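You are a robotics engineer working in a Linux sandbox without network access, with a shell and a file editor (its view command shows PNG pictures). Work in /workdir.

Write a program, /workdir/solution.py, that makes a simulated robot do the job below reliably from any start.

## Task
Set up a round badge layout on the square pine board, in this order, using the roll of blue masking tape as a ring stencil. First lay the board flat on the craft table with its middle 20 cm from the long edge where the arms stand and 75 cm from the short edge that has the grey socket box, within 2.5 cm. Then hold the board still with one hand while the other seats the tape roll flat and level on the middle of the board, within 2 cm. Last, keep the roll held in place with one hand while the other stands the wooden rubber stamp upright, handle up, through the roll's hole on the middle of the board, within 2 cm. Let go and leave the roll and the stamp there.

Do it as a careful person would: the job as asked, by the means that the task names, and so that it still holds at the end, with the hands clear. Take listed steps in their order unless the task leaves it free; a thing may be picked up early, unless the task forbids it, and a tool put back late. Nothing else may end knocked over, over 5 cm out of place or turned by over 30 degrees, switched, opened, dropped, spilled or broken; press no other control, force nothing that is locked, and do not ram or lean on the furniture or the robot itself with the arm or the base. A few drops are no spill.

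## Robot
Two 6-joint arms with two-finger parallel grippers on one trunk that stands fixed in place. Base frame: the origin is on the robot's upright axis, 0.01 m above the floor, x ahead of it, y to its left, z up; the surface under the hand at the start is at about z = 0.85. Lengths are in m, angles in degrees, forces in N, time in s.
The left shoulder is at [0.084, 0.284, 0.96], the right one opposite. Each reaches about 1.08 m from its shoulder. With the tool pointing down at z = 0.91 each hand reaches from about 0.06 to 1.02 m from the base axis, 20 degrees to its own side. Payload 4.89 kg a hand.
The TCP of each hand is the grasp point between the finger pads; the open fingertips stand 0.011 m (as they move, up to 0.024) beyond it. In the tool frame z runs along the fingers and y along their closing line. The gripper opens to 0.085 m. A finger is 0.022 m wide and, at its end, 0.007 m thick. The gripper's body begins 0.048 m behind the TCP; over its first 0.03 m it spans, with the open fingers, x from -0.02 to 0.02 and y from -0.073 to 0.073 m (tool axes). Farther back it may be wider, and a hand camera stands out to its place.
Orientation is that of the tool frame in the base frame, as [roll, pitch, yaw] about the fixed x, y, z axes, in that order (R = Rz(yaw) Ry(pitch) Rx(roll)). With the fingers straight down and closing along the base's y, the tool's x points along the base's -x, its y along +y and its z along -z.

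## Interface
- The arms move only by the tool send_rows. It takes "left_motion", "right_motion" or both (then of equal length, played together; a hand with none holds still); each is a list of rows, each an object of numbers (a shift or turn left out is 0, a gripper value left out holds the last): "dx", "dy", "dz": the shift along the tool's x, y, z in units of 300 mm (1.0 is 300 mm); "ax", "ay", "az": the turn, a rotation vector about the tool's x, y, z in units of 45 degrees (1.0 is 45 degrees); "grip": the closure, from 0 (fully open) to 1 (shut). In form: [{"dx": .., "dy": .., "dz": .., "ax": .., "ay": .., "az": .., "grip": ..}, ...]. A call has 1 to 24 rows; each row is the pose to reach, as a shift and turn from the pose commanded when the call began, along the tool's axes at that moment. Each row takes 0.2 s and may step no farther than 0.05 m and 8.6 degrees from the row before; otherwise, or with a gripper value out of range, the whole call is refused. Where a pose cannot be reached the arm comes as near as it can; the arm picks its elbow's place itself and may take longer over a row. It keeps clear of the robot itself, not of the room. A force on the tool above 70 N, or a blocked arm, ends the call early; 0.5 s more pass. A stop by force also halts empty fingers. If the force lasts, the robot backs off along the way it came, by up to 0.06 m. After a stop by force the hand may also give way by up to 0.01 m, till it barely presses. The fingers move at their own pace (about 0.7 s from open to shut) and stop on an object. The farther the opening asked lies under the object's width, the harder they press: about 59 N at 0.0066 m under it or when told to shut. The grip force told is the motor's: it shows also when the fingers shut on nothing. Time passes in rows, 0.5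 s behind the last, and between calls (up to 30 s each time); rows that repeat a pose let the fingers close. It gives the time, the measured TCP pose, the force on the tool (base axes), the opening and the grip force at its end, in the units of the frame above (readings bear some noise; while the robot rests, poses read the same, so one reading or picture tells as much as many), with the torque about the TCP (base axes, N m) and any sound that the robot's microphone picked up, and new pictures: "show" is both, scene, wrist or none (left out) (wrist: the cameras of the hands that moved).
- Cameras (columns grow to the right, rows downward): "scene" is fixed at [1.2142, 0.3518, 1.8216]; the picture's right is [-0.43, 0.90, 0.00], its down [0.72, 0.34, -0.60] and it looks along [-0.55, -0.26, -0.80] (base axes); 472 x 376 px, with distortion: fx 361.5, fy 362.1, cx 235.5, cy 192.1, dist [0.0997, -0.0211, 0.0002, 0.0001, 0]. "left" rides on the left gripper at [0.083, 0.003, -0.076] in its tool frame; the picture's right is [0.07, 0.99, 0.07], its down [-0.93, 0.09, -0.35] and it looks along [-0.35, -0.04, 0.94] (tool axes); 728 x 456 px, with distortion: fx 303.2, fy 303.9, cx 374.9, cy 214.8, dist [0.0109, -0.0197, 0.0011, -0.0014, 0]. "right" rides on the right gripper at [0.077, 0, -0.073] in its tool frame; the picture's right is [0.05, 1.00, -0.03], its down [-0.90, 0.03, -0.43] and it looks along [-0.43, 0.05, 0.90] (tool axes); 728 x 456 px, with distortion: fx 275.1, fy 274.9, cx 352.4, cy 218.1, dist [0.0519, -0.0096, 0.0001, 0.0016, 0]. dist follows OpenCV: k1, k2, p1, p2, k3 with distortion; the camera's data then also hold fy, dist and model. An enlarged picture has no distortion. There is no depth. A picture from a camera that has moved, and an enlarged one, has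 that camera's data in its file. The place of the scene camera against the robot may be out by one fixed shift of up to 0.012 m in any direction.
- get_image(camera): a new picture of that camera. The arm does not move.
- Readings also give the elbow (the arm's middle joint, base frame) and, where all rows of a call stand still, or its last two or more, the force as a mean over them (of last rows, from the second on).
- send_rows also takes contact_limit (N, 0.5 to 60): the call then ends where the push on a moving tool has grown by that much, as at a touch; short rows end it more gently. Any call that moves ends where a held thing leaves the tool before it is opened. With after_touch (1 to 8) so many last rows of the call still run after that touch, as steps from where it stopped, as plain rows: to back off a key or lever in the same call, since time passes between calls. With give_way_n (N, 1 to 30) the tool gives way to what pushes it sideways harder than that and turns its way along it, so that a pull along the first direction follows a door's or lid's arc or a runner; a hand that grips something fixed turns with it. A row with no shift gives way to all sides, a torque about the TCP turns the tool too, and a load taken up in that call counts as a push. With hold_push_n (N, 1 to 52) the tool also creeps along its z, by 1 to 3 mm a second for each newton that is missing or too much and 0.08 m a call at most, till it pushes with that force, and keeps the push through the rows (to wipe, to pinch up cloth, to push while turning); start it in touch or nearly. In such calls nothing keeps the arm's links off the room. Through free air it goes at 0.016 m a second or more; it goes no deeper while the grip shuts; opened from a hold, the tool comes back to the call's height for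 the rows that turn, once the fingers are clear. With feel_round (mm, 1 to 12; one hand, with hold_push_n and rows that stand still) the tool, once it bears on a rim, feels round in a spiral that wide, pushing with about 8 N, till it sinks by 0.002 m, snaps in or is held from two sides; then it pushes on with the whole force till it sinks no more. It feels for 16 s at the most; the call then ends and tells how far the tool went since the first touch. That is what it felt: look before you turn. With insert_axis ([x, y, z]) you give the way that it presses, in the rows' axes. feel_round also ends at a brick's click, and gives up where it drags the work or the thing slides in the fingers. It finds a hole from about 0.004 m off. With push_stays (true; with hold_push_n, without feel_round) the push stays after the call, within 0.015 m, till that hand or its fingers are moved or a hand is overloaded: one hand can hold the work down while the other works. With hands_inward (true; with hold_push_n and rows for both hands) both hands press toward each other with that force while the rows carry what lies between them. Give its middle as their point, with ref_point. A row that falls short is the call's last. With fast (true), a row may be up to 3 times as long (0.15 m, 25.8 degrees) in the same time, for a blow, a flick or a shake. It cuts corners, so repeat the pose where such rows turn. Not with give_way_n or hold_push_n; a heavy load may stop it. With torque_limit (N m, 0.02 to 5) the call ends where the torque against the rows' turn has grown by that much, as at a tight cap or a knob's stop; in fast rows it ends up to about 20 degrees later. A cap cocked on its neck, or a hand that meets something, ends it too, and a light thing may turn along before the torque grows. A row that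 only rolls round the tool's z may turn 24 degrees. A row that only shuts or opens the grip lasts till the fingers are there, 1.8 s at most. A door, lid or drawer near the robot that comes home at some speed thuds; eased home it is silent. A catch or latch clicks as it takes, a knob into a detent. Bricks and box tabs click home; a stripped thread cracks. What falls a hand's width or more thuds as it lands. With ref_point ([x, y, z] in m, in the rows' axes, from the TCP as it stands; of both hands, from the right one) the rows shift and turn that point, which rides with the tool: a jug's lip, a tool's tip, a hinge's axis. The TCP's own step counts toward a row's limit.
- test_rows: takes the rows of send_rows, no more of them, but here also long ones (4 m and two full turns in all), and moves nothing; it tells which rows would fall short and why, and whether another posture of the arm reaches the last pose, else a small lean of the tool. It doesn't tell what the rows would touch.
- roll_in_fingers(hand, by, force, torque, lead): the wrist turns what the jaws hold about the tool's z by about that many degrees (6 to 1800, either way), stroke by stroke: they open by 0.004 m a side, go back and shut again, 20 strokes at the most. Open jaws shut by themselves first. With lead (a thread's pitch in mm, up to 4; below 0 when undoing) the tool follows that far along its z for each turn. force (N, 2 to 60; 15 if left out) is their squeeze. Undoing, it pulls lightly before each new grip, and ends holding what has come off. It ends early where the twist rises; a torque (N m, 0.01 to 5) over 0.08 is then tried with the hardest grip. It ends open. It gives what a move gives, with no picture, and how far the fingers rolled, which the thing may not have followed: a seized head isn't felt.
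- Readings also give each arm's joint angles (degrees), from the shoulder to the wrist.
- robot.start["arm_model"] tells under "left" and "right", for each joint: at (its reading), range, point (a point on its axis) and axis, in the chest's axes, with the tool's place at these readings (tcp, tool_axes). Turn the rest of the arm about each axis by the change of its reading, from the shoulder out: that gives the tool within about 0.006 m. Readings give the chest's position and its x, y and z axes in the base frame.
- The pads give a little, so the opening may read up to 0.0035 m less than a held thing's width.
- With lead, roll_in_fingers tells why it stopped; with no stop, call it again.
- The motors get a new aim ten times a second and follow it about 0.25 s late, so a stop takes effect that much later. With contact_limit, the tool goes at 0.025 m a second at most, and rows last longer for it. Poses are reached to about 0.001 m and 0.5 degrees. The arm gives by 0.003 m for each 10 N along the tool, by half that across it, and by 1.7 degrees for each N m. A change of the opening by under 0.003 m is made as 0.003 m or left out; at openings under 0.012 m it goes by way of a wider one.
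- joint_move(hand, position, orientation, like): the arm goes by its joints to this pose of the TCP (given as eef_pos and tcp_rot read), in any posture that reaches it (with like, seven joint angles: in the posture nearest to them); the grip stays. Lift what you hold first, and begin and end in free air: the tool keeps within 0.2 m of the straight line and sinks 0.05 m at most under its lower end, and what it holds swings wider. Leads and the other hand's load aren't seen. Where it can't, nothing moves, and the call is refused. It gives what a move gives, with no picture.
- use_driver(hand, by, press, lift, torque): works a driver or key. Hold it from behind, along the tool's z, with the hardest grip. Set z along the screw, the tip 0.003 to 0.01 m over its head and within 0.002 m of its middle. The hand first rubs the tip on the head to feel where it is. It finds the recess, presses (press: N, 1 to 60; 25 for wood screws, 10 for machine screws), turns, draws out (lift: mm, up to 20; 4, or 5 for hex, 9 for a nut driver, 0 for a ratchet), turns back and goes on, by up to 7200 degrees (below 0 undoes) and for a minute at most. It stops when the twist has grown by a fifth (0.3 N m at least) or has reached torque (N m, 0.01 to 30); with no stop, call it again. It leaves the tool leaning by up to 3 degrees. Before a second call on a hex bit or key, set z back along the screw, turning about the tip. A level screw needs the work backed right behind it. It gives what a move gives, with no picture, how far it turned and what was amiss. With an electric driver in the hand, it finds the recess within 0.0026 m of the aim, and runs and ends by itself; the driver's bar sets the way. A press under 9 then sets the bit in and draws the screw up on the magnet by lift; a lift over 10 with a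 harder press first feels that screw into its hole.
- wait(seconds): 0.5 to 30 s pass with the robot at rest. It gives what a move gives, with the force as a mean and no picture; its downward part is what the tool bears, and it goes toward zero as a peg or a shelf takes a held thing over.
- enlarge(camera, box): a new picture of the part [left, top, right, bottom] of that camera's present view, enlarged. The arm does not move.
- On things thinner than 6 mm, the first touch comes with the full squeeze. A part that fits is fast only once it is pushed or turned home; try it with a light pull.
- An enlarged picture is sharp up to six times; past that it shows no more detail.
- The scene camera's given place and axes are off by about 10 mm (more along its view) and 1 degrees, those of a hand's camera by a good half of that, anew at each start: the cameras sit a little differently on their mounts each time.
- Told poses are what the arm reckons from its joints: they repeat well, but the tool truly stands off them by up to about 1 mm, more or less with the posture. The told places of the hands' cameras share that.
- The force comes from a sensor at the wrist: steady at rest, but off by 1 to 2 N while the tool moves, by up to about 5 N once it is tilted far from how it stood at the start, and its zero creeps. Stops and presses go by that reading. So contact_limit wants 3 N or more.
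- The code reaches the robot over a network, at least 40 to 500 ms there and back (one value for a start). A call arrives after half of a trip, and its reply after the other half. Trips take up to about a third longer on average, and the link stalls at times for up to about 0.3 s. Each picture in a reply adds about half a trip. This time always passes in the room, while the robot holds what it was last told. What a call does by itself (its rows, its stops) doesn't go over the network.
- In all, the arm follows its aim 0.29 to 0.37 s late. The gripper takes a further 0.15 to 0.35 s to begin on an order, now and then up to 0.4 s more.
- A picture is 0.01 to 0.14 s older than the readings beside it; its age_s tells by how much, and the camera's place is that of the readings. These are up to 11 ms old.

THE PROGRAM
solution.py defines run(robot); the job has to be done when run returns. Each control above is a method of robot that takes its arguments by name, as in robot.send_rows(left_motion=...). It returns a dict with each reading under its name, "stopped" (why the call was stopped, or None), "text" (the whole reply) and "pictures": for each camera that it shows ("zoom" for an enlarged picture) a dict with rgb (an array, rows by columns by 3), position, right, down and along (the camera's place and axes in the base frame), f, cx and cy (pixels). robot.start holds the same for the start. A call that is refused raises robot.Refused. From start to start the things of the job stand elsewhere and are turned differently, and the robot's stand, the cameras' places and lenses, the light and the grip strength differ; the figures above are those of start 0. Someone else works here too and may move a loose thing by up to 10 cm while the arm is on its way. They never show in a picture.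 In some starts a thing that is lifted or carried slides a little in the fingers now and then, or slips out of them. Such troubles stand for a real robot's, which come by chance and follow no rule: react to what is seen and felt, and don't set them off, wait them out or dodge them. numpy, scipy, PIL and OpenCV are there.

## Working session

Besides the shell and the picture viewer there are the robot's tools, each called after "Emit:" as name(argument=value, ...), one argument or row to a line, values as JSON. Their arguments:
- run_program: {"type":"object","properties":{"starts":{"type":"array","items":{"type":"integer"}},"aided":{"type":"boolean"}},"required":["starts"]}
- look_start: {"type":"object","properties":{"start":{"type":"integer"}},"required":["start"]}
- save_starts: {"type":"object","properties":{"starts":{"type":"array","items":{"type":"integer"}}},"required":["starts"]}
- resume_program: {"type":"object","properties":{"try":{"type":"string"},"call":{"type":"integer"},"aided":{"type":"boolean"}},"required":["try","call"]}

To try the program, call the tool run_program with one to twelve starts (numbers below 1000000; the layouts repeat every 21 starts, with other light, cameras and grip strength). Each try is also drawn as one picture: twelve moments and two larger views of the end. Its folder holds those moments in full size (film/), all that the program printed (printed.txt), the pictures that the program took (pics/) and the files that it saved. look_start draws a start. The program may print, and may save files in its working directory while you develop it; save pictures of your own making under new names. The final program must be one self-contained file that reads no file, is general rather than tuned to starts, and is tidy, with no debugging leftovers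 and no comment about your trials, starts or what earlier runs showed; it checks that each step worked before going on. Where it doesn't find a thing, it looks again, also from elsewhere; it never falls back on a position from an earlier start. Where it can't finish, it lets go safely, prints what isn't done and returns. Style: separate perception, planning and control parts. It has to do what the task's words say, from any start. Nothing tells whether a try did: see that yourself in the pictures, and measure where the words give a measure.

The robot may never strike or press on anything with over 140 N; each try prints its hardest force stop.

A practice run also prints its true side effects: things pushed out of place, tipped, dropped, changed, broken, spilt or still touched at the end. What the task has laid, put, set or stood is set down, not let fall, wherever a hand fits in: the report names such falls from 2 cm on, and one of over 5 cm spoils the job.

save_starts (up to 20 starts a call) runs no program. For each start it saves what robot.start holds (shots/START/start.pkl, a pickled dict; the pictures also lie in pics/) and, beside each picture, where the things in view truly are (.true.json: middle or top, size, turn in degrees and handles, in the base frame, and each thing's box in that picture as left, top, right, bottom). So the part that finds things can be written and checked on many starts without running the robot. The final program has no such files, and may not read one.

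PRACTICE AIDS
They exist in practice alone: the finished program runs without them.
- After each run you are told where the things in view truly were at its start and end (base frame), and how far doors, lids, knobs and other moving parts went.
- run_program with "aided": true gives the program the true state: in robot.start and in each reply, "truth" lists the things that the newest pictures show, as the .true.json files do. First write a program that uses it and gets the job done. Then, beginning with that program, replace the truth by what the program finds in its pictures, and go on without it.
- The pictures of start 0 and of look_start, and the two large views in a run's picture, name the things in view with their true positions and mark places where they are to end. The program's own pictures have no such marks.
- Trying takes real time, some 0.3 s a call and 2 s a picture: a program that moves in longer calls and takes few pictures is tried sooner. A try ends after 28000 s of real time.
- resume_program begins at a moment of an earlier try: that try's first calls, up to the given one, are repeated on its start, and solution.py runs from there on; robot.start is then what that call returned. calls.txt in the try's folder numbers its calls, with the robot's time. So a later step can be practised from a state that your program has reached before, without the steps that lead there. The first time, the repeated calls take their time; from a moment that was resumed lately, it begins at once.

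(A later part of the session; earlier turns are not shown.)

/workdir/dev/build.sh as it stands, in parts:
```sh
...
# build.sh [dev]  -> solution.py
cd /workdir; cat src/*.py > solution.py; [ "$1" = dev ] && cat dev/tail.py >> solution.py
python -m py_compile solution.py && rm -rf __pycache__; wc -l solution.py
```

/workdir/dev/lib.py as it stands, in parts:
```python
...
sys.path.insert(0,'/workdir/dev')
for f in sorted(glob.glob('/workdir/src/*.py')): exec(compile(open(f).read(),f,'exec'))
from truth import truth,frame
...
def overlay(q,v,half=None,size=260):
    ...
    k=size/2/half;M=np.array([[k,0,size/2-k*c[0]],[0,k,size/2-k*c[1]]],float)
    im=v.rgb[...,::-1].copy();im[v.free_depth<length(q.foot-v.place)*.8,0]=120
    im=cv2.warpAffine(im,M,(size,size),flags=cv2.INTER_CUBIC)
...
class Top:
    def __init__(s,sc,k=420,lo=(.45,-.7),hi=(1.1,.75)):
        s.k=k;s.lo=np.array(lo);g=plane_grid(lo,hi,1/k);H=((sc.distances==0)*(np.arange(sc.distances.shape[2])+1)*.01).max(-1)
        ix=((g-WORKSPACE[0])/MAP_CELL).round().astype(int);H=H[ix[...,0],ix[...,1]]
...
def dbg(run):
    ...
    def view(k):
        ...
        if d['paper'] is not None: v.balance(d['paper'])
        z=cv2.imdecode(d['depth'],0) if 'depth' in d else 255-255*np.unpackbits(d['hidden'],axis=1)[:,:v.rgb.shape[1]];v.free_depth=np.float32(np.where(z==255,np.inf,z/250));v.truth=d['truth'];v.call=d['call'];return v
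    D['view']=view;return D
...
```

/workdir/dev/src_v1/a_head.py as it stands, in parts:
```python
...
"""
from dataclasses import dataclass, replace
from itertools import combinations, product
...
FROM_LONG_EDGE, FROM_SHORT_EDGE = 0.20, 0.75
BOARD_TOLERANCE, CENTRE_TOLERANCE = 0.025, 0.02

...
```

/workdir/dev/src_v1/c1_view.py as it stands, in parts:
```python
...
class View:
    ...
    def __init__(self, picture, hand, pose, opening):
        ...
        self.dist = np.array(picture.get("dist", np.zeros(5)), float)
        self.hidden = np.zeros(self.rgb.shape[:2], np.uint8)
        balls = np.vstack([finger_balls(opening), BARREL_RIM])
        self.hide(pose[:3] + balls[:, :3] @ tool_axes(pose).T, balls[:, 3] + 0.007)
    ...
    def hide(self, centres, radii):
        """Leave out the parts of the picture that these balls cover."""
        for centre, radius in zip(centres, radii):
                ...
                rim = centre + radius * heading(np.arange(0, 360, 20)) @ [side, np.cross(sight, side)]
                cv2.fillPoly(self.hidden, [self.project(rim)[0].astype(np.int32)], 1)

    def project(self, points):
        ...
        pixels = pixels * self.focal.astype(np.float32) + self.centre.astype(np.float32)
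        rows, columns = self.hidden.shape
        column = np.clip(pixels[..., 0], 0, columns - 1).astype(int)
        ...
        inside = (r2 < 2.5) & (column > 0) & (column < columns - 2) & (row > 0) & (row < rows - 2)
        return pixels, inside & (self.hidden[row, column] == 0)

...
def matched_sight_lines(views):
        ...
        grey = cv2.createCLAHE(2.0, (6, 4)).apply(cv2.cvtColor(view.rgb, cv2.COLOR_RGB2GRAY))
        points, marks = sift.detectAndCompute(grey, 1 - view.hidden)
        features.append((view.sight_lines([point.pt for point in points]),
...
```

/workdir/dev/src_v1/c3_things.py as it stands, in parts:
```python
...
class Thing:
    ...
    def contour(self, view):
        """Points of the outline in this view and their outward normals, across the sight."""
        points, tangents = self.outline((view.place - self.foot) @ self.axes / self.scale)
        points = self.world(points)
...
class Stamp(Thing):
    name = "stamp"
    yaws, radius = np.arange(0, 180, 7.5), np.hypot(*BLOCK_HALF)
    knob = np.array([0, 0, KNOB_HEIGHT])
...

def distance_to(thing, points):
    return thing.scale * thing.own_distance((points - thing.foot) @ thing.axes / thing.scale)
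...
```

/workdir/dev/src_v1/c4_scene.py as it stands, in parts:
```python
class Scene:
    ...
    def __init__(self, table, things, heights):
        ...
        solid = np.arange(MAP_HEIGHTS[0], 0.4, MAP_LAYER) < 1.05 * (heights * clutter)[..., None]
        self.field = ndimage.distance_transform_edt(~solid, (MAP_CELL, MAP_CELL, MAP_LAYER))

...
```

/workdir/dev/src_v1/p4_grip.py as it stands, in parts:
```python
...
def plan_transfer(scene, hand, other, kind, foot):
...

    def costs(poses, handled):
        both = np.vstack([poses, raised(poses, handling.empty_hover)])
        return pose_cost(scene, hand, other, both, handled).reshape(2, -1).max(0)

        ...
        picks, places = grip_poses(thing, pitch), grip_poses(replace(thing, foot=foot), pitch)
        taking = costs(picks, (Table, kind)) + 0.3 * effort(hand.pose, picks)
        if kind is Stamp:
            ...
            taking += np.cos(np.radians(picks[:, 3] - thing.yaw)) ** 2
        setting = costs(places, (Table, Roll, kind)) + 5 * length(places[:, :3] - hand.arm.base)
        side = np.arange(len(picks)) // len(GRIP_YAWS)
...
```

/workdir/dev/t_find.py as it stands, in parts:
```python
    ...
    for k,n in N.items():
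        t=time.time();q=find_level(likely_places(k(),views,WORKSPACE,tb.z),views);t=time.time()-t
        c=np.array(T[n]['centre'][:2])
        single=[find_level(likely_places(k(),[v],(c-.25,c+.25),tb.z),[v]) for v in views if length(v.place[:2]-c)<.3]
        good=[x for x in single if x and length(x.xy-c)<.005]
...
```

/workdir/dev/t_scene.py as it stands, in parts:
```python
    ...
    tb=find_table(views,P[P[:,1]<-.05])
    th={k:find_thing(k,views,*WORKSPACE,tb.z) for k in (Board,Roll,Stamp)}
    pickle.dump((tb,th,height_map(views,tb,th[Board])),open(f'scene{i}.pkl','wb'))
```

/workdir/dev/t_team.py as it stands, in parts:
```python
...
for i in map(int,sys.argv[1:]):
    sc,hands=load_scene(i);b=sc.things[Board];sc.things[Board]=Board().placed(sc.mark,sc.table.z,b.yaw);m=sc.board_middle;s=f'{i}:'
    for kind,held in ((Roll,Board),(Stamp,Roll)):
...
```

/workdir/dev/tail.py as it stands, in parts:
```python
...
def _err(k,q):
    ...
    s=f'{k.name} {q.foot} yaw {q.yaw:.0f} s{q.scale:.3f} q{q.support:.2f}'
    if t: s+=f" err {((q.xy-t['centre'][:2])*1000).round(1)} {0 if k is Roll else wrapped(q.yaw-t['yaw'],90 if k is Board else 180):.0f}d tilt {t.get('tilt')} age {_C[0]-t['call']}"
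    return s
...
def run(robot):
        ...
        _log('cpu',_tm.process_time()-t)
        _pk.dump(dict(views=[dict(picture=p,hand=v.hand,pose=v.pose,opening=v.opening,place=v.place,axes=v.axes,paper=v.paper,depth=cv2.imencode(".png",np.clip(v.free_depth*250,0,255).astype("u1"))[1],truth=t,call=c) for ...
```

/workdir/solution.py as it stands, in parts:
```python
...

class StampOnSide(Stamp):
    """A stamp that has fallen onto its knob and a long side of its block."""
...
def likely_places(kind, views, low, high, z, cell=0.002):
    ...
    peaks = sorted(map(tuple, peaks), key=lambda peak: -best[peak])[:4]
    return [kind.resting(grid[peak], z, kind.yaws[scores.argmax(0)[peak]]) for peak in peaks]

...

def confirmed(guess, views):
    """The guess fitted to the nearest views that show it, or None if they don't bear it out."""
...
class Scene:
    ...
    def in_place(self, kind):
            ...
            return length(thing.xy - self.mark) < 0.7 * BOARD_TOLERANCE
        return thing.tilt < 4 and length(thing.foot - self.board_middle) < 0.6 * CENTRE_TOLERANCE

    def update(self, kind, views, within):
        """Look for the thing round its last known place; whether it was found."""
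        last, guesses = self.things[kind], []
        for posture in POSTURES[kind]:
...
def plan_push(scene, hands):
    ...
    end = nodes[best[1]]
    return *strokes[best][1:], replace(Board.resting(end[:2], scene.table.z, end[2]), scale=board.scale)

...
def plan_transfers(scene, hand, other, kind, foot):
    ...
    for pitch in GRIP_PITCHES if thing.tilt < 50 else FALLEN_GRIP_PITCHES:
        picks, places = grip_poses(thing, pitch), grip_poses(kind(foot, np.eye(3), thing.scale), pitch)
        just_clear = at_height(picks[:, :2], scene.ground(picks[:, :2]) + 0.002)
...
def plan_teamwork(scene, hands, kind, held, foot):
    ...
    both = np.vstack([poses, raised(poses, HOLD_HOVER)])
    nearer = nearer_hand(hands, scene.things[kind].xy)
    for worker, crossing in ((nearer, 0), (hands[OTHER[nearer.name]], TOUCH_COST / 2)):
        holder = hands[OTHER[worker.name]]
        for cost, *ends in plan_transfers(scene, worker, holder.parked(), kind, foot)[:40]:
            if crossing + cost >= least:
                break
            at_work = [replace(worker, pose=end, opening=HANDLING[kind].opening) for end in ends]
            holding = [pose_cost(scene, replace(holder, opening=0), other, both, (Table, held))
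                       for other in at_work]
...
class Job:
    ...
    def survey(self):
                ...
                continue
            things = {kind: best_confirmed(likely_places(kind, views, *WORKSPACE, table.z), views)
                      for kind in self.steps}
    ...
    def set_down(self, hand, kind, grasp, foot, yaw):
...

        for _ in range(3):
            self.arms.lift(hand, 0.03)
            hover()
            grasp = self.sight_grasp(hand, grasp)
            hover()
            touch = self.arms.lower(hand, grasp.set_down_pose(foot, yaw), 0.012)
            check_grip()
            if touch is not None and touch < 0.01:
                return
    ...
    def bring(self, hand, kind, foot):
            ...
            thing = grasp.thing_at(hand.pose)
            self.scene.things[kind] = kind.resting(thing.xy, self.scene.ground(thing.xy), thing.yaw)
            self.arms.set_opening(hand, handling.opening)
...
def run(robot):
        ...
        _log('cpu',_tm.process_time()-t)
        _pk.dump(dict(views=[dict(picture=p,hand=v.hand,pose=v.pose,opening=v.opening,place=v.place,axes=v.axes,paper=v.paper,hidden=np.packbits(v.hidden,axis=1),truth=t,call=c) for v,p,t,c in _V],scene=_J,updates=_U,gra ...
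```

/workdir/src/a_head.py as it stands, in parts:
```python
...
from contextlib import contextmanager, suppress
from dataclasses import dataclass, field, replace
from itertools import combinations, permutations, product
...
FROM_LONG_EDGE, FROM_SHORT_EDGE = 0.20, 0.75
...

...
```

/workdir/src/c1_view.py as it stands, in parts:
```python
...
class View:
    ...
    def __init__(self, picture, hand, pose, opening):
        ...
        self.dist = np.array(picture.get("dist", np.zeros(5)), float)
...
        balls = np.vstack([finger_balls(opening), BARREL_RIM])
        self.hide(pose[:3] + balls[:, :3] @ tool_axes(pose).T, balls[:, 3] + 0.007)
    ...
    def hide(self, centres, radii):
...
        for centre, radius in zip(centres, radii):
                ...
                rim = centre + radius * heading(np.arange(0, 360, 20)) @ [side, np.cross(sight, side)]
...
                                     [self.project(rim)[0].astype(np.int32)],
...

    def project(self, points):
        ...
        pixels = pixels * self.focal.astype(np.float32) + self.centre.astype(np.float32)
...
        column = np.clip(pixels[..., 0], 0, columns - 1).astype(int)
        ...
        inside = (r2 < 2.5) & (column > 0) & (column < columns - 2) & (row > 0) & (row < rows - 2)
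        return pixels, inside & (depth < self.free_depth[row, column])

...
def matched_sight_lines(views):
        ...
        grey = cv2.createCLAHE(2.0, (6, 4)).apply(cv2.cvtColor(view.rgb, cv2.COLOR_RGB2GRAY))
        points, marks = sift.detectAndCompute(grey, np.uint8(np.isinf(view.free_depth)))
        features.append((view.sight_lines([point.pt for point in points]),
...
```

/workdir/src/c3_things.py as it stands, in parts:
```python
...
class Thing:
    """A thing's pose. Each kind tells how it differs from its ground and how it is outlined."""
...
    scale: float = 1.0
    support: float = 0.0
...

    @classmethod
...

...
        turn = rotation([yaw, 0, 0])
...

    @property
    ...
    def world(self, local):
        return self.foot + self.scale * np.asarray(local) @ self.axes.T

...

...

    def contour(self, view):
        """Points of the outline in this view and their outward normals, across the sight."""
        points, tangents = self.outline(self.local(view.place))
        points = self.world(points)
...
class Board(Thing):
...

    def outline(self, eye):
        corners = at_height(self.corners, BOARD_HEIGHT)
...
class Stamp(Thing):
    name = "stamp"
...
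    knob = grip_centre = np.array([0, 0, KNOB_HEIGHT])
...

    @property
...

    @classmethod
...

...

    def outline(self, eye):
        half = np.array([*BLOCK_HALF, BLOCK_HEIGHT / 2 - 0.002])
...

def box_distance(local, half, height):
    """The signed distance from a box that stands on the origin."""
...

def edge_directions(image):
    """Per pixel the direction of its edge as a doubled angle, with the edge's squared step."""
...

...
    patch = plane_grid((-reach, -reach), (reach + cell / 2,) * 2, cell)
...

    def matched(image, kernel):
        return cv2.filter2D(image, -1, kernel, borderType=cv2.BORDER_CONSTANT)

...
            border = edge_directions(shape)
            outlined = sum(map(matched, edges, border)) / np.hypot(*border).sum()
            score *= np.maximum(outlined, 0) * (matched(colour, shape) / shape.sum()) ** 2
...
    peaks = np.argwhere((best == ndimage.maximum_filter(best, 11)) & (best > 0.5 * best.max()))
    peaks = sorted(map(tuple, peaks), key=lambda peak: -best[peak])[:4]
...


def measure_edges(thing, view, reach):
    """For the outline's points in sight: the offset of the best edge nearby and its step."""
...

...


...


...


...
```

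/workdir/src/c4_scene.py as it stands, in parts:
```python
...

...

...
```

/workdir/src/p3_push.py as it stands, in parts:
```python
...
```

View /workdir/view/a.png

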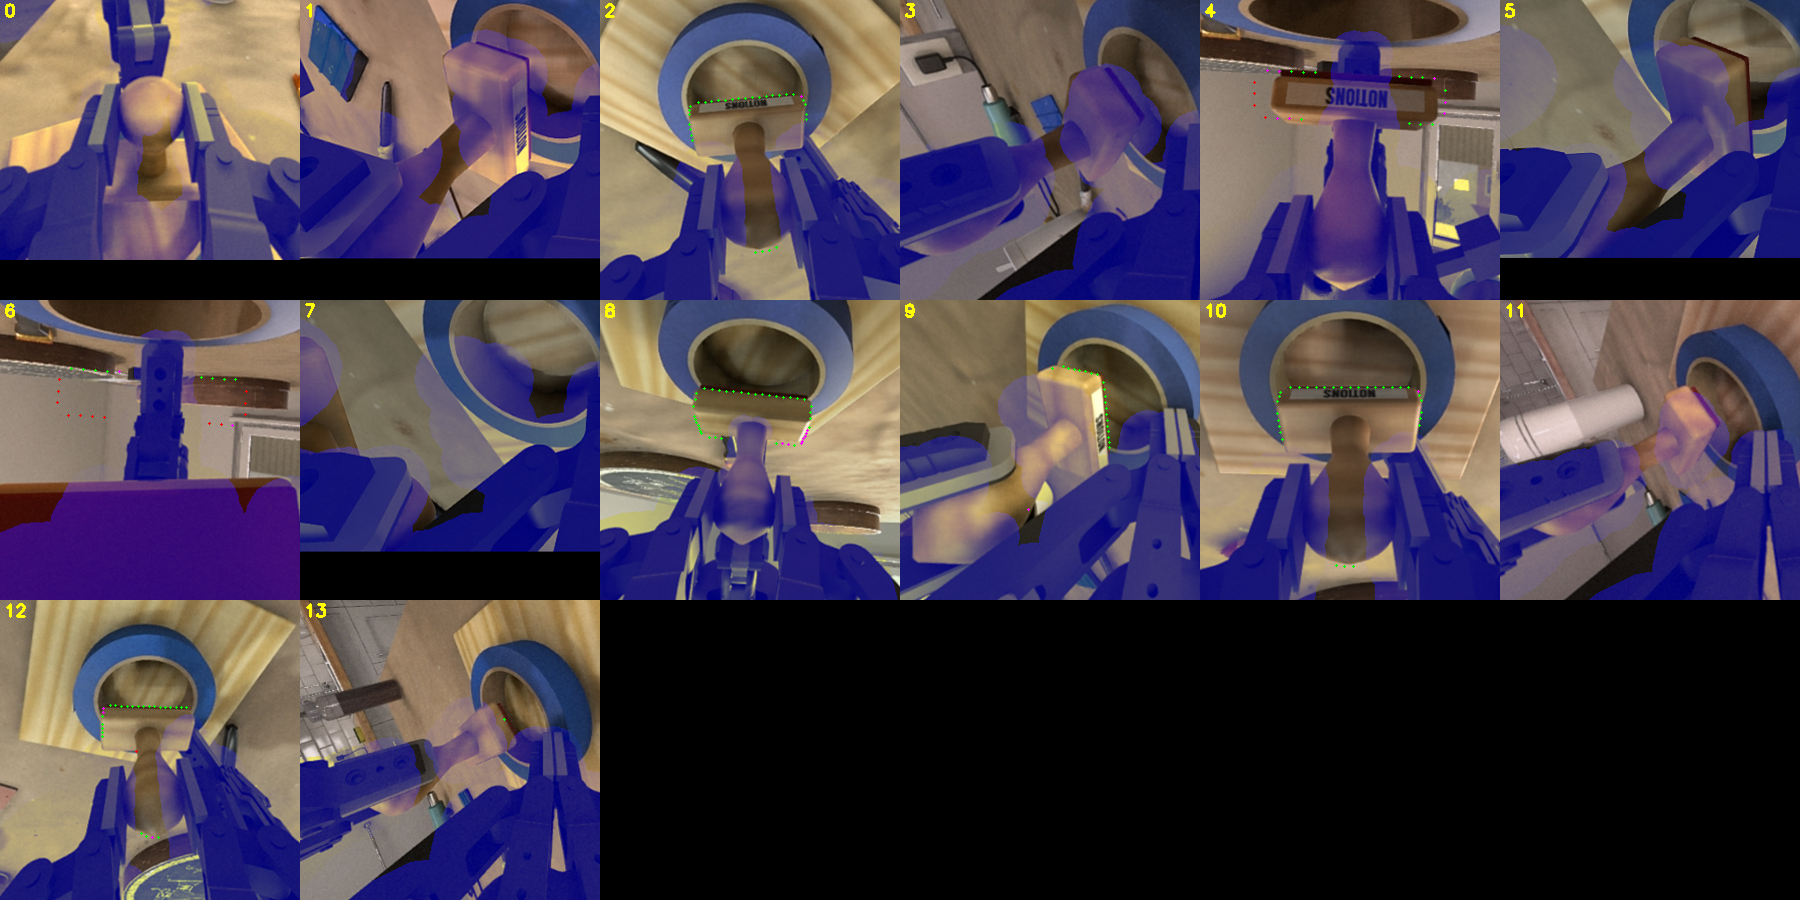

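```bash
cd /workdir && python - <<'EOF'
import sys;sys.path.insert(0,'dev')
from edit import sub
p='src/c1_view.py'
sub(p,'''        self.hidden = np.zeros(self.rgb.shape[:2], np.uint8)
''','''        self.free_depth = np.full(self.rgb.shape[:2], np.inf, np.float32)
''')
sub(p,'''        """Leave out the parts of the picture that these balls cover."""''','''        """Leave out what lies behind these balls."""''')
sub(p,'''                cv2.fillPoly(self.hidden, [self.project(rim)[0].astype(np.int32)], 1)
''','''                cover = cv2.fillPoly(np.full_like(self.free_depth, np.inf),
                                     [self.project(rim)[0].astype(np.int32)],
                                     (centre - self.place) @ self.axes[:, 2] - radius)
                self.free_depth = np.minimum(self.free_depth, cover)
''')
sub(p,'rows, columns = self.hidden.shape','rows, columns = self.free_depth.shape')
sub(p,'(self.hidden[row, column] == 0)','(depth < self.free_depth[row, column])')
sub(p,'1 - view.hidden','np.uint8(np.isinf(view.free_depth))')

p='src/c3_things.py'
sub(p,'''    foot: np.ndarray
    axes: np.ndarray
''','''    foot: np.ndarray = field(default_factory=lambda: np.zeros(3))
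    axes: np.ndarray = field(default_factory=lambda: np.eye(3))
''')
sub('src/a_head.py','import dataclass, replace','import dataclass, field, replace')
sub(p,'''    @classmethod
    def resting(cls, xy, z, yaw):
        return cls(at_height(xy, z), rotation([yaw, 0, 0]))
''','''    @classmethod
    def postures(cls):
        """Ways in which the thing may come to rest over the origin."""
        return [cls()]

    def placed(self, xy, z, yaw):
        """The thing turned about the origin and shifted from there."""
        turn = rotation([yaw, 0, 0])
        return replace(self, foot=at_height(xy, z) + turn @ self.foot, axes=turn @ self.axes)
''')
sub(p,'''        return self.foot + self.scale * np.asarray(local) @ self.axes.T
''','''        return self.foot + self.scale * np.asarray(local) @ self.axes.T

    def local(self, points):
        return (points - self.foot) @ self.axes / self.scale

    def distance(self, points):
        return self.scale * self.own_distance(self.local(points))
''')
sub(p,'self.outline((view.place - self.foot) @ self.axes / self.scale)','self.outline(self.local(view.place))')
s=open(p).read()
i=s.index('class StampOnSide');j=s.index('def box_distance');s=s[:i]+s[j:]
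i=s.index('def distance_to');j=s.index('def edge_directions');s=s[:i]+s[j:]
i=s.index('    yaws, radius = np.arange(0, 180, 7.5)');j=s.index('    def outline',i)
s=s[:i]+'''    radius = np.hypot(*BLOCK_HALF)
    knob = grip_centre = np.array([0, 0, KNOB_HEIGHT])
    balls = np.vstack([np.c_[circle(radius - 0.011, 0.01, 10)[0], np.full(10, 0.011)],
                       [0, 0, 0.035, 0.011], [*knob, KNOB_RADIUS]])

    @property
    def yaws(self):
        return np.arange(0, 360 if self.tilt else 180, 7.5)

    @classmethod
    def postures(cls):
        postures = [cls()]
        for tilt, way in product((22, 44, 66, 88, 108), np.eye(3)[1:]):
            axes = rotation(tilt * way)
            lowest = min(axes[2, 2], 0) * BLOCK_HEIGHT - np.abs(axes[2, :2]) @ BLOCK_HALF
            lowest = min(lowest, axes[2, 2] * KNOB_HEIGHT - KNOB_RADIUS)
            postures.append(cls(-at_height(axes[:2, 2] * 0.6 * KNOB_HEIGHT, lowest), axes))
        return postures

    def slices(self, xy):
        block, knob = self.world([[0, 0, 0.7 * BLOCK_HEIGHT], self.knob])
        upright_lines = np.array([at_height(xy, z) for z in block[2] + np.arange(-0.03, 0.03, 0.004)])
        over_block = box_distance(self.local(upright_lines), BLOCK_HALF, BLOCK_HEIGHT).min(0) < 0.001
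        return [(block[2], over_block), (knob[2], length(xy - knob[:2]) < KNOB_RADIUS)]

'''+s[j:]
i=s.index('def likely_places');j=s.index('def measure_edges')
s=s[:i]+'''def likely_places(model, views, region, z, cell=0.002):
    """The few places on a ground at which the pictures show most of the model's outline."""
    grid = plane_grid(*region, cell)
    reach = cell * np.ceil(model.radius / cell + 10)
    patch = plane_grid((-reach, -reach), (reach + cell / 2,) * 2, cell)
    slices = [(plane_evidence(model, views, grid, z + height), np.float32(shape))
              for height, shape in model.slices(patch)]
    scores = np.ones((len(model.yaws),) + grid.shape[:2], np.float32)

    def matched(image, kernel):
        return cv2.filter2D(image, -1, kernel, borderType=cv2.BORDER_CONSTANT)

    for score, yaw in zip(scores, model.yaws):
        for (edges, colour), shape in slices:
            shape = cv2.GaussianBlur(ndimage.rotate(shape, yaw, reshape=False, order=1), (0, 0), 1)
            border = edge_directions(shape)
            outlined = sum(map(matched, edges, border)) / np.hypot(*border).sum()
            score *= np.maximum(outlined, 0) * (matched(colour, shape) / shape.sum()) ** 2
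    best, yaws = scores.max(0), np.take(model.yaws, scores.argmax(0))
    peaks = np.argwhere((best == ndimage.maximum_filter(best, 11)) & (best > 0.5 * best.max()))
    peaks = sorted(map(tuple, peaks), key=lambda peak: -best[peak])[:4]
    return [replace(model.placed(grid[peak], z, yaws[peak]), support=best[peak]) for peak in peaks]


'''+s[j:]
s=s[:s.index('def confirmed')]+'''def best_supported(fits):
    fits = [fit for fit in fits if fit.support > fit.least_support]
    return max(fits, key=lambda fit: fit.support, default=None)


def clear_views(thing, views):
    """The three nearest views that show enough of the thing."""
    views = [view for view in views if share_in_sight(thing, view) > thing.least_in_sight]
    return sorted(views, key=lambda view: length(view.place[:2] - thing.xy))[:3]


def find_level(guesses, views):
    """The guess that the views bear out best once it is shifted on its ground, or None."""
    found = []
    for guess in guesses:
        fits = [fit_outline(guess, [view]) for view in clear_views(guess, views)]
        if fits and np.median([fit.support for fit in fits]) > guess.least_support - 0.15:
            found += fits
    return best_supported(found)


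def find_askew(kind, views, region, grounds):
    """A thing that has fallen over or leans on something, from several views; or None."""
    guesses = [guess for model, z in product(kind.postures(), grounds)
               for guess in likely_places(model, views, region, z)]
    guesses = sorted(guesses, key=lambda guess: -guess.support)[:16]
    return best_supported(fit_outline(guess, clear, ASKEW, 0.012) for guess in guesses
                          if len(clear := clear_views(guess, views)) > 1)


'''
open(p,'w').write(s)
import re,glob
for f in glob.glob('src/*.py'):
    s=open(f).read();s=re.sub(r'distance_to\(([\w\.\[\]]+), ',r'\1.distance(',s);open(f,'w').write(s)
p='src/c4_scene.py'
s=open(p).read();i=s.index('        last, guesses = ');j=s.index('        self.things[kind] = found or last')
s=s[:i]+'''        last, grounds = self.things[kind], (self.table.z, self.board_middle[2])
        region = np.clip(last.xy + np.c_[[-1, 1]] * (within + kind.radius), *WORKSPACE)
        if kind is Board:
            guesses = likely_places(Board(), views, region, self.table.z)
        else:
            guesses = [guess for z in grounds for guess in likely_places(kind(), views, region, z)
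                       if self.ground(guess.xy) == z]
        found = find_level([*guesses, last], views)
        if found is None and kind is not Board and len(views) > 1:
            found = find_askew(kind, views, region, (*grounds, grounds[1] + ROLL_HEIGHT))
'''+s[j:]
s=s.replace('self.field','self.distances')
open(p,'w').write(s)
sub('src/p3_push.py','replace(Board.resting(end[:2], scene.table.z, end[2]), scale=board.scale)','Board(scale=board.scale).placed(end[:2], scene.table.z, end[2])')

p='src/p4_grip.py'
sub(p,'kind(foot, np.eye(3), thing.scale)','kind(foot, scale=thing.scale)')
sub(p,'''    def costs(poses, handled):
        both = np.vstack([poses, raised(poses, handling.empty_hover)])
        return (pose_cost(scene, hand, other, both, handled).reshape(2, -1).max(0)''','''    def costs(poses):
        both = np.vstack([poses, raised(poses, handling.empty_hover)])
        return (pose_cost(scene, hand, other, both, (Table, kind)).reshape(2, -1).max(0)''')
sub(p,'costs(picks, (Table, kind))','costs(picks)')
sub(p,'costs(places, (Table, Roll, kind))','costs(places)')
sub(p,'''        for cost, *ends in plan_transfers(scene, worker, holder.parked(), kind, foot)[:40]:
            if crossing + cost >= least:
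                break
            at_work = [replace(worker, pose=end, opening=HANDLING[kind].opening) for end in ends]
            holding''','''        for cost, pick, place in plan_transfers(scene, worker, holder.parked(), kind, foot)[:40]:
            if crossing + cost >= least:
                break
            at_work = [replace(worker, pose=pose, opening=handling.opening) for pose in (pick, place)]
            at_work.append(replace(worker, pose=raised(place, handling.loaded_hover),
                                   opening=handling.width, load=Grasp(kind(foot), place).load()))
            holding''')
sub(p,'(4, -1)','(-1, len(poses))')
sub(p,'    nearer = nearer_hand(hands, scene.things[kind].xy)\n','    nearer, handling = nearer_hand(hands, scene.things[kind].xy), HANDLING[kind]\n')
open(p,'a').write('''def plan_free_spot(scene, near):
    """A place on the table with room round it."""
    spots = scene.table.place(plane_grid((0.07, 0.1), (0.22, 1.4), 0.02)).reshape(-1, 2)
    points = at_height(spots, scene.table.z + MAP_HEIGHTS[0])
    gaps = np.c_[scene.clutter_distance(points), scene.things[Board].distance(points)]
    return at_height(spots[(3 * crowding(gaps, 0.13) + length(spots - near)).argmin()], scene.table.z)


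''')

p='src/r2_job.py'
sub(p,'best_confirmed(likely_places(kind, views, *WORKSPACE, table.z), views)','find_level(likely_places(kind(), views, WORKSPACE, table.z), views)')
sub(p,'kind.resting(thing.xy, self.scene.ground(thing.xy), thing.yaw)','kind().placed(thing.xy, self.scene.ground(thing.xy), thing.yaw)')
s=open(p).read();i=s.index('    def sight_grasp');j=s.index('    def set_down')
s=s[:i]+'''    def sight_grasp(self, hand, grasp):
        """The grasp as the cameras near it show it now, since things slide in the fingers."""
        expected = grasp.thing_at(hand.pose)
        views = [self.view(each) for each in self.hands.values()
                 if length(each.pose[:3] - expected.foot) < 0.2]
        if sum(share_in_sight(expected, view) for view in views) < 0.35:
            return grasp
        pads = hand.pose[:3] + 0.008 * tool_axes(hand.pose)[:, 2]
        seen = best_supported(fit_outline(expected, views, IN_HAND, reach, pads)
                              for reach in (0.005, 0.012, 0.025))
        if seen is None:
            raise Trouble(f"the {expected.name} has turned in the fingers")
        return Grasp(seen, hand.pose)

'''+s[j:]
open(p,'w').write(s)
sub(p,'''        for _ in range(3):
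            self.arms.lift(hand, 0.03)
            hover()
            grasp = self.sight_grasp(hand, grasp)
            hover()
''','''        for again in range(3):
            self.arms.lift(hand, 0.03)
            hover()
            seen = self.sight_grasp(hand, grasp)
            if again or length(seen.thing_at(hand.pose).foot - grasp.thing_at(hand.pose).foot) > 0.004:
                grasp = seen
                hover()
''')
sub(p,'if touch is not None and touch < 0.01:','if touch is not None and -0.008 < touch < 0.012:')
sub(p,'''    def stand_stamp(self):
''','''    def right_stamp(self):
        """Stand a stamp that has fallen over on a free place of the table."""
        hand = nearer_hand(self.hands, self.scene.things[Stamp].xy)
        self.park(self.other(hand))
        self.bring(hand, Stamp, plan_free_spot(self.scene, self.scene.things[Stamp].xy))
        if self.locate(hand, Stamp).tilt > MOST_TILT:
            raise Trouble("the stamp has fallen over again")

    def stand_stamp(self):
        if self.scene.things[Stamp].tilt > 4 * MOST_TILT:
            self.right_stamp()
''')
sub('src/a_head.py','BOARD_TOLERANCE, CENTRE_TOLERANCE = 0.025, 0.02','BOARD_TOLERANCE, CENTRE_TOLERANCE, MOST_TILT = 0.025, 0.02, 4')
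sub('src/c4_scene.py','thing.tilt < 4','thing.tilt < MOST_TILT')
sub('dev/tail.py','hidden=np.packbits(v.hidden,axis=1)','depth=cv2.imencode(".png",np.clip(v.free_depth*250,0,255).astype("u1"))[1]')
sub('dev/lib.py',"v.hidden=np.unpackbits(d['hidden'],axis=1)[:,:v.rgb.shape[1]];","z=cv2.imdecode(d['depth'],0) if 'depth' in d else 255-255*np.unpackbits(d['hidden'],axis=1)[:,:v.rgb.shape[1]];v.free_depth=np.float32(np.where(z==255,np.inf,z/250));")
sub('dev/lib.py','im[v.hidden>0,0]=120','im[v.free_depth<length(q.foot-v.place)*.8,0]=120')
sub('dev/lib.py','(sc.field==0)*(np.arange(sc.field.shape','(sc.distances==0)*(np.arange(sc.distances.shape')
s=open('dev/t_find.py').read().replace('find_thing(k,views,*WORKSPACE,tb.z)','find_level(likely_places(k(),views,WORKSPACE,tb.z),views)').replace('find_thing(k,[v],c-.25,c+.25,tb.z)','find_level(likely_places(k(),[v],(c-.25,c+.25),tb.z),[v])').replace('likely_places(k,views,*WORKSPACE,tb.z)','likely_places(k(),views,WORKSPACE,tb.z)');open('dev/t_find.py','w').write(s)
s=open('dev/t_team.py').read().replace('Board.resting','Board().placed').replace('kind.resting','kind().placed');open('dev/t_team.py','w').write(s)
EOF
cd dev; (python t_find.py 0 2 28 37 39 42 > o1 2>&1 & python t_find.py 43 53 55 71 88 > o2 2>&1; wait); cat o1 o2 | sed -e 's/ bad \[\]//g' | awk -F'|' '{print $1 "|" $2 "|" $4}'; (python t_team.py 0 1 2 3 4 5 6 7 8 9 10 11 12 14 > o1 2>&1 & python t_team.py 15 17 19 20 28 37 39 42 43 53 55 71 88 > o2 2>&1; wait); cat o1 o2 | grep -E 'c([1-9]|0\.[3-9])| l |Error'; head -3 o1
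```

```text
0: | -0.7,-0.5 -0.0d s0.993 q1.00 n2 [5/5 minq 1.00] | 0.3,0.4 0.8d s1.007 q0.98 n1 [6/7 minq 0.76]
2: | -0.6,1.1 -0.3d s0.993 q1.00 n3 [3/8 minq 1.00] | -0.6,1.1 0.7d s0.989 q0.98 n1 [4/7 minq 0.89]
28: | -0.9,1.5 -0.5d s0.991 q0.99 n3 [1/7 minq 0.99 bad ['-27.1,1.4 -0.8d s0.997 q0.92', '-27.8,0.5 -1.0d s1.000 q0.93']] | 0.5,-2.3 -0.9d s0.969 q0.89 n1 [4/6 minq 0.78]
37: | -1.0,0.5 0.0d s0.995 q0.99 n4 [4/7 minq 0.99] | 0.8,-0.1 2.1d s0.980 q0.97 n1 [6/7 minq 0.84]
39: | 0.1,-0.5 0.4d s0.990 q1.00 n4 [4/7 minq 0.90 bad ['-8.8,2.2 0.2d s0.995 q0.97']] | 0.5,1.7 -1.7d s1.012 q0.96 n1 [3/3 minq 0.83]
42: | 0.5,-1.3 0.1d s0.991 q1.00 n4 [4/5 minq 0.99] | -0.1,1.2 0.8d s0.994 q0.93 n1 [4/7 minq 0.83]
43: | -1.2,0.1 -0.4d s0.990 q1.00 n2 [3/5 minq 0.99] | 1.6,-1.2 0.9d s1.003 q0.98 n1 [3/5 minq 0.95]
53: | 0.1,0.3 0.2d s0.992 q1.00 n2 [4/5 minq 0.99] | 0.0,1.3 1.4d s1.005 q0.96 n1 [3/6 minq 0.77]
55: | 0.1,-1.0 -0.3d s0.994 q1.00 n1 [4/7 minq 1.00] | 1.0,-0.6 -1.7d s0.986 q0.95 n1 [3/6 minq 0.79]
71: | -0.5,0.2 -0.2d s0.994 q1.00 n1 [3/8 minq 0.95] | 1.7,0.2 -0.4d s0.995 q0.94 n1 [4/6 minq 0.79]
88: | 0.7,1.2 0.3d s0.995 q1.00 n2 [4/5 minq 0.99] | 0.5,1.4 3.4d s0.985 q0.90 n1 [2/6 minq 0.84]
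3: | 2.0s r hold [-45 0 -22] c0.0 pick [-50 0] c0.0 place [-50 0] c0.0 | 1.7s r hold [-90 0 42] c1.9 pick [ 3 10] c0.0 place [-50 10] c1.9
9: | 1.9s r hold [ 45 0 -22] c0.0 pick [ 0 -30] c0.0 place [ 0 -30] c0.0 | 1.6s r hold [ 0 0 -42] c0.3 pick [ 17 -10] c0.0 place [ 50 -10] c0.3
0: | 2.1s r hold [ 45 0 -22] c0.0 pick [140 0] c0.0 place [140 0] c0.0 | 1.9s r hold [ 0 0 -42] c0.2 pick [ 4 -10] c0.0 place [ 50 -10] c0.2
1: | 2.0s r hold [ 30 0 -22] c0.0 pick [-30 0] c0.0 place [-30 0] c0.0 | 1.7s r hold [ 0 0 -42] c0.0 pick [ 12 -20] c0.0 place [ 60 -20] c0.0
2: | 2.0s r hold [-30 0 -22] c0.0 pick [-50 0] c0.0 place [-50 0] c0.0 | 1.6s r hold [ 0 0 -42] c0.1 pick [ 22 -10] c0.0 place [ 50 -10] c0.2
```

```bash
cd /workdir/dev && cat > t.py <<'EOF'
from lib import *
ims=[]
for i in (28,39):
    V,P=cal_survey(i);T=tr(i);views=V['left']+V['right'];tb=find_table(views,P[P[:,1]<-.05]);c=np.array(T['square pine plaque']['centre'][:2])
    for n,v in enumerate(views):
        if length(v.place[:2]-c)<.3:
            x=find_level(likely_places(Board(),[v],(c-.25,c+.25),tb.z),[v])
            if x: print(i,n,((x.xy-c)*1000).round(1),round(x.support,2),round(share_in_sight(x,v),2))
            if x and length(x.xy-c)>.005: ims.append(overlay(x,v,size=420))
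sheet(ims,'/workdir/view/a.png',3,1)
EOF
python t.py
```

```text
28 2 [-27.1   1.4] 0.92 0.95
28 3 [-27.8   0.5] 0.92 1.0
28 8 [-0.9  1.5] 0.99 0.85
39 0 [-1.9  0.2] 0.9 1.0
39 2 [-8.8  2.2] 0.97 0.84
39 3 [-1.3 -0.4] 0.98 1.0
39 4 [ 0.1 -0.5] 1.0 0.84
39 10 [-1.3 -0.8] 1.0 0.98
```

View /workdir/view/a.png

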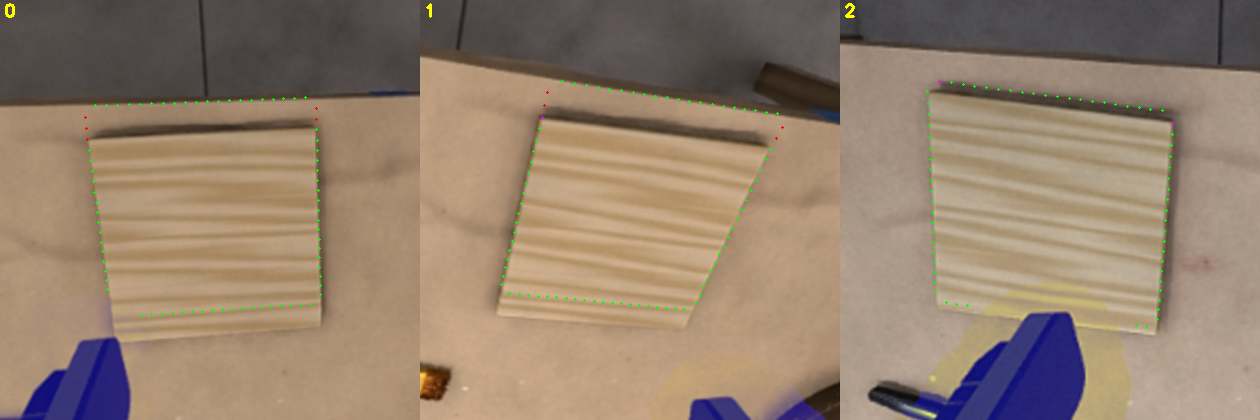

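```bash
cd /workdir/dev && python - <<'EOF'
from edit import sub
sub('src/c3_things.py','''ndimage.maximum_filter(best, 11)) & (best > 0.5 * best.max()))
    peaks = sorted(map(tuple, peaks), key=lambda peak: -best[peak])[:4]''','''ndimage.maximum_filter(best, 5)) & (best > 0.4 * best.max()))
    peaks = sorted(map(tuple, peaks), key=lambda peak: -best[peak])[:10]''')
EOF
cat > t.py <<'EOF'
from lib import *
from multiprocessing import Pool
def job(i):
    cv2.setNumThreads(1)
    V,P=cal_survey(i);T=tr(i);views=V['left']+V['right'];tb=find_table(views,P[P[:,1]<-.05]);c=np.array(T['square pine plaque']['centre'][:2]);s=''
    def cmp(F):
        g=max([f.support for f in F if length(f.xy-c)<.004]+[0]);b=max([(f.support,length(f.xy-c)*1000) for f in F if length(f.xy-c)>=.004]+[(0,0)])
        return g,b
    g,b=cmp([fit_outline(q,[v]) for q in likely_places(Board(),views,WORKSPACE,tb.z) for v in clear_views(q,views)]);s=f'{i}: survey {g:.2f} vs {b[0]:.2f}@{b[1]:.0f}'
    tq=Board().placed(c,tb.z,T['square pine plaque']['yaw'])
    for n,v in enumerate(views):
        if length(v.place[:2]-c)<.3 and share_in_sight(tq,v)>.8:
            g,b=cmp([fit_outline(q,[v]) for q in likely_places(Board(),[v],(c-.25,c+.25),tb.z) if clear_views(q,[v])])
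            if b[0]>g-.03 or g<.85: s+=f' | v{n} {g:.2f} vs {b[0]:.2f}@{b[1]:.0f}'
    return s
print('\n'.join(Pool(2).map(job,ALL)))
EOF
time python t.py
```

```text
0: survey 1.00 vs 0.70@31
1: survey 1.00 vs 0.67@94
2: survey 1.00 vs 0.69@42
3: survey 1.00 vs 0.68@37
4: survey 1.00 vs 0.62@34
5: survey 1.00 vs 0.63@39
6: survey 1.00 vs 0.88@34
7: survey 1.00 vs 0.95@27
8: survey 1.00 vs 0.71@17
9: survey 0.99 vs 0.71@43
10: survey 1.00 vs 0.79@19
11: survey 1.00 vs 0.65@73
12: survey 1.00 vs 0.71@32
14: survey 1.00 vs 0.74@41
15: survey 1.00 vs 0.56@191
17: survey 1.00 vs 0.52@91
19: survey 1.00 vs 0.70@65
20: survey 1.00 vs 0.67@26
28: survey 0.99 vs 0.93@28 | v2 0.00 vs 0.92@27
37: survey 0.99 vs 0.84@9
39: survey 1.00 vs 0.89@24 | v2 0.98 vs 0.97@9
42: survey 1.00 vs 0.71@42
43: survey 1.00 vs 0.75@68
53: survey 1.00 vs 0.72@33
55: survey 1.00 vs 0.62@38
71: survey 1.00 vs 0.88@9
88: survey 1.00 vs 0.64@33
real	1m17.204s
user	2m16.139s
sys	0m2.989s
```

```bash
cd /workdir && cat > dev/inject.py <<'EOF'

_sd=Job.set_down;_once=[]
def _drop(s,hand,kind,grasp,foot,yaw):
    if kind is _KIND and not _once:
        _once.append(1);rng=np.random.default_rng(int(abs(s.arms.robot.start['left_eef_pos'][0])*1e4)+_SEED)
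        s.arms.lift(hand,.03);hand.load=grasp.load()
        p=raised(grasp.set_down_pose(foot,yaw+rng.uniform(-25,25)),HANDLING[kind].loaded_hover);d=rng.uniform(*_RANGE)
        p[:2]+=d*unit(grasp.pose[:2]-p[:2]);s.travel(hand,p,(kind,));_log('INJECT',round(d,3))
        s.arms.set_opening(hand,hand.opening+.01);s.arms.set_opening(hand,HANDLING[kind].opening);s.arms.lift(hand,.03);s.arms.set_opening(hand,0)
        raise Trouble('injected')
    return _sd(s,hand,kind,grasp,foot,yaw)
Job.set_down=_drop
EOF
python - <<'EOF'
import sys;sys.path.insert(0,'dev')
from edit import sub
sub('dev/tail.py','''err {((q.xy-t['centre'][:2])*1000).round(1)}''','''T{q.tilt:.0f} err {((q.world([0,0,{Board:.006,Roll:.0125,Stamp:.039}[k]])-t['centre'])*1000).round(1)}''')
EOF
dev/build.sh dev; (cat dev/inject.py; echo "_KIND,_SEED,_RANGE=Stamp,0,(.008,.11)") >> solution.py
```

```text
1708 solution.py
```

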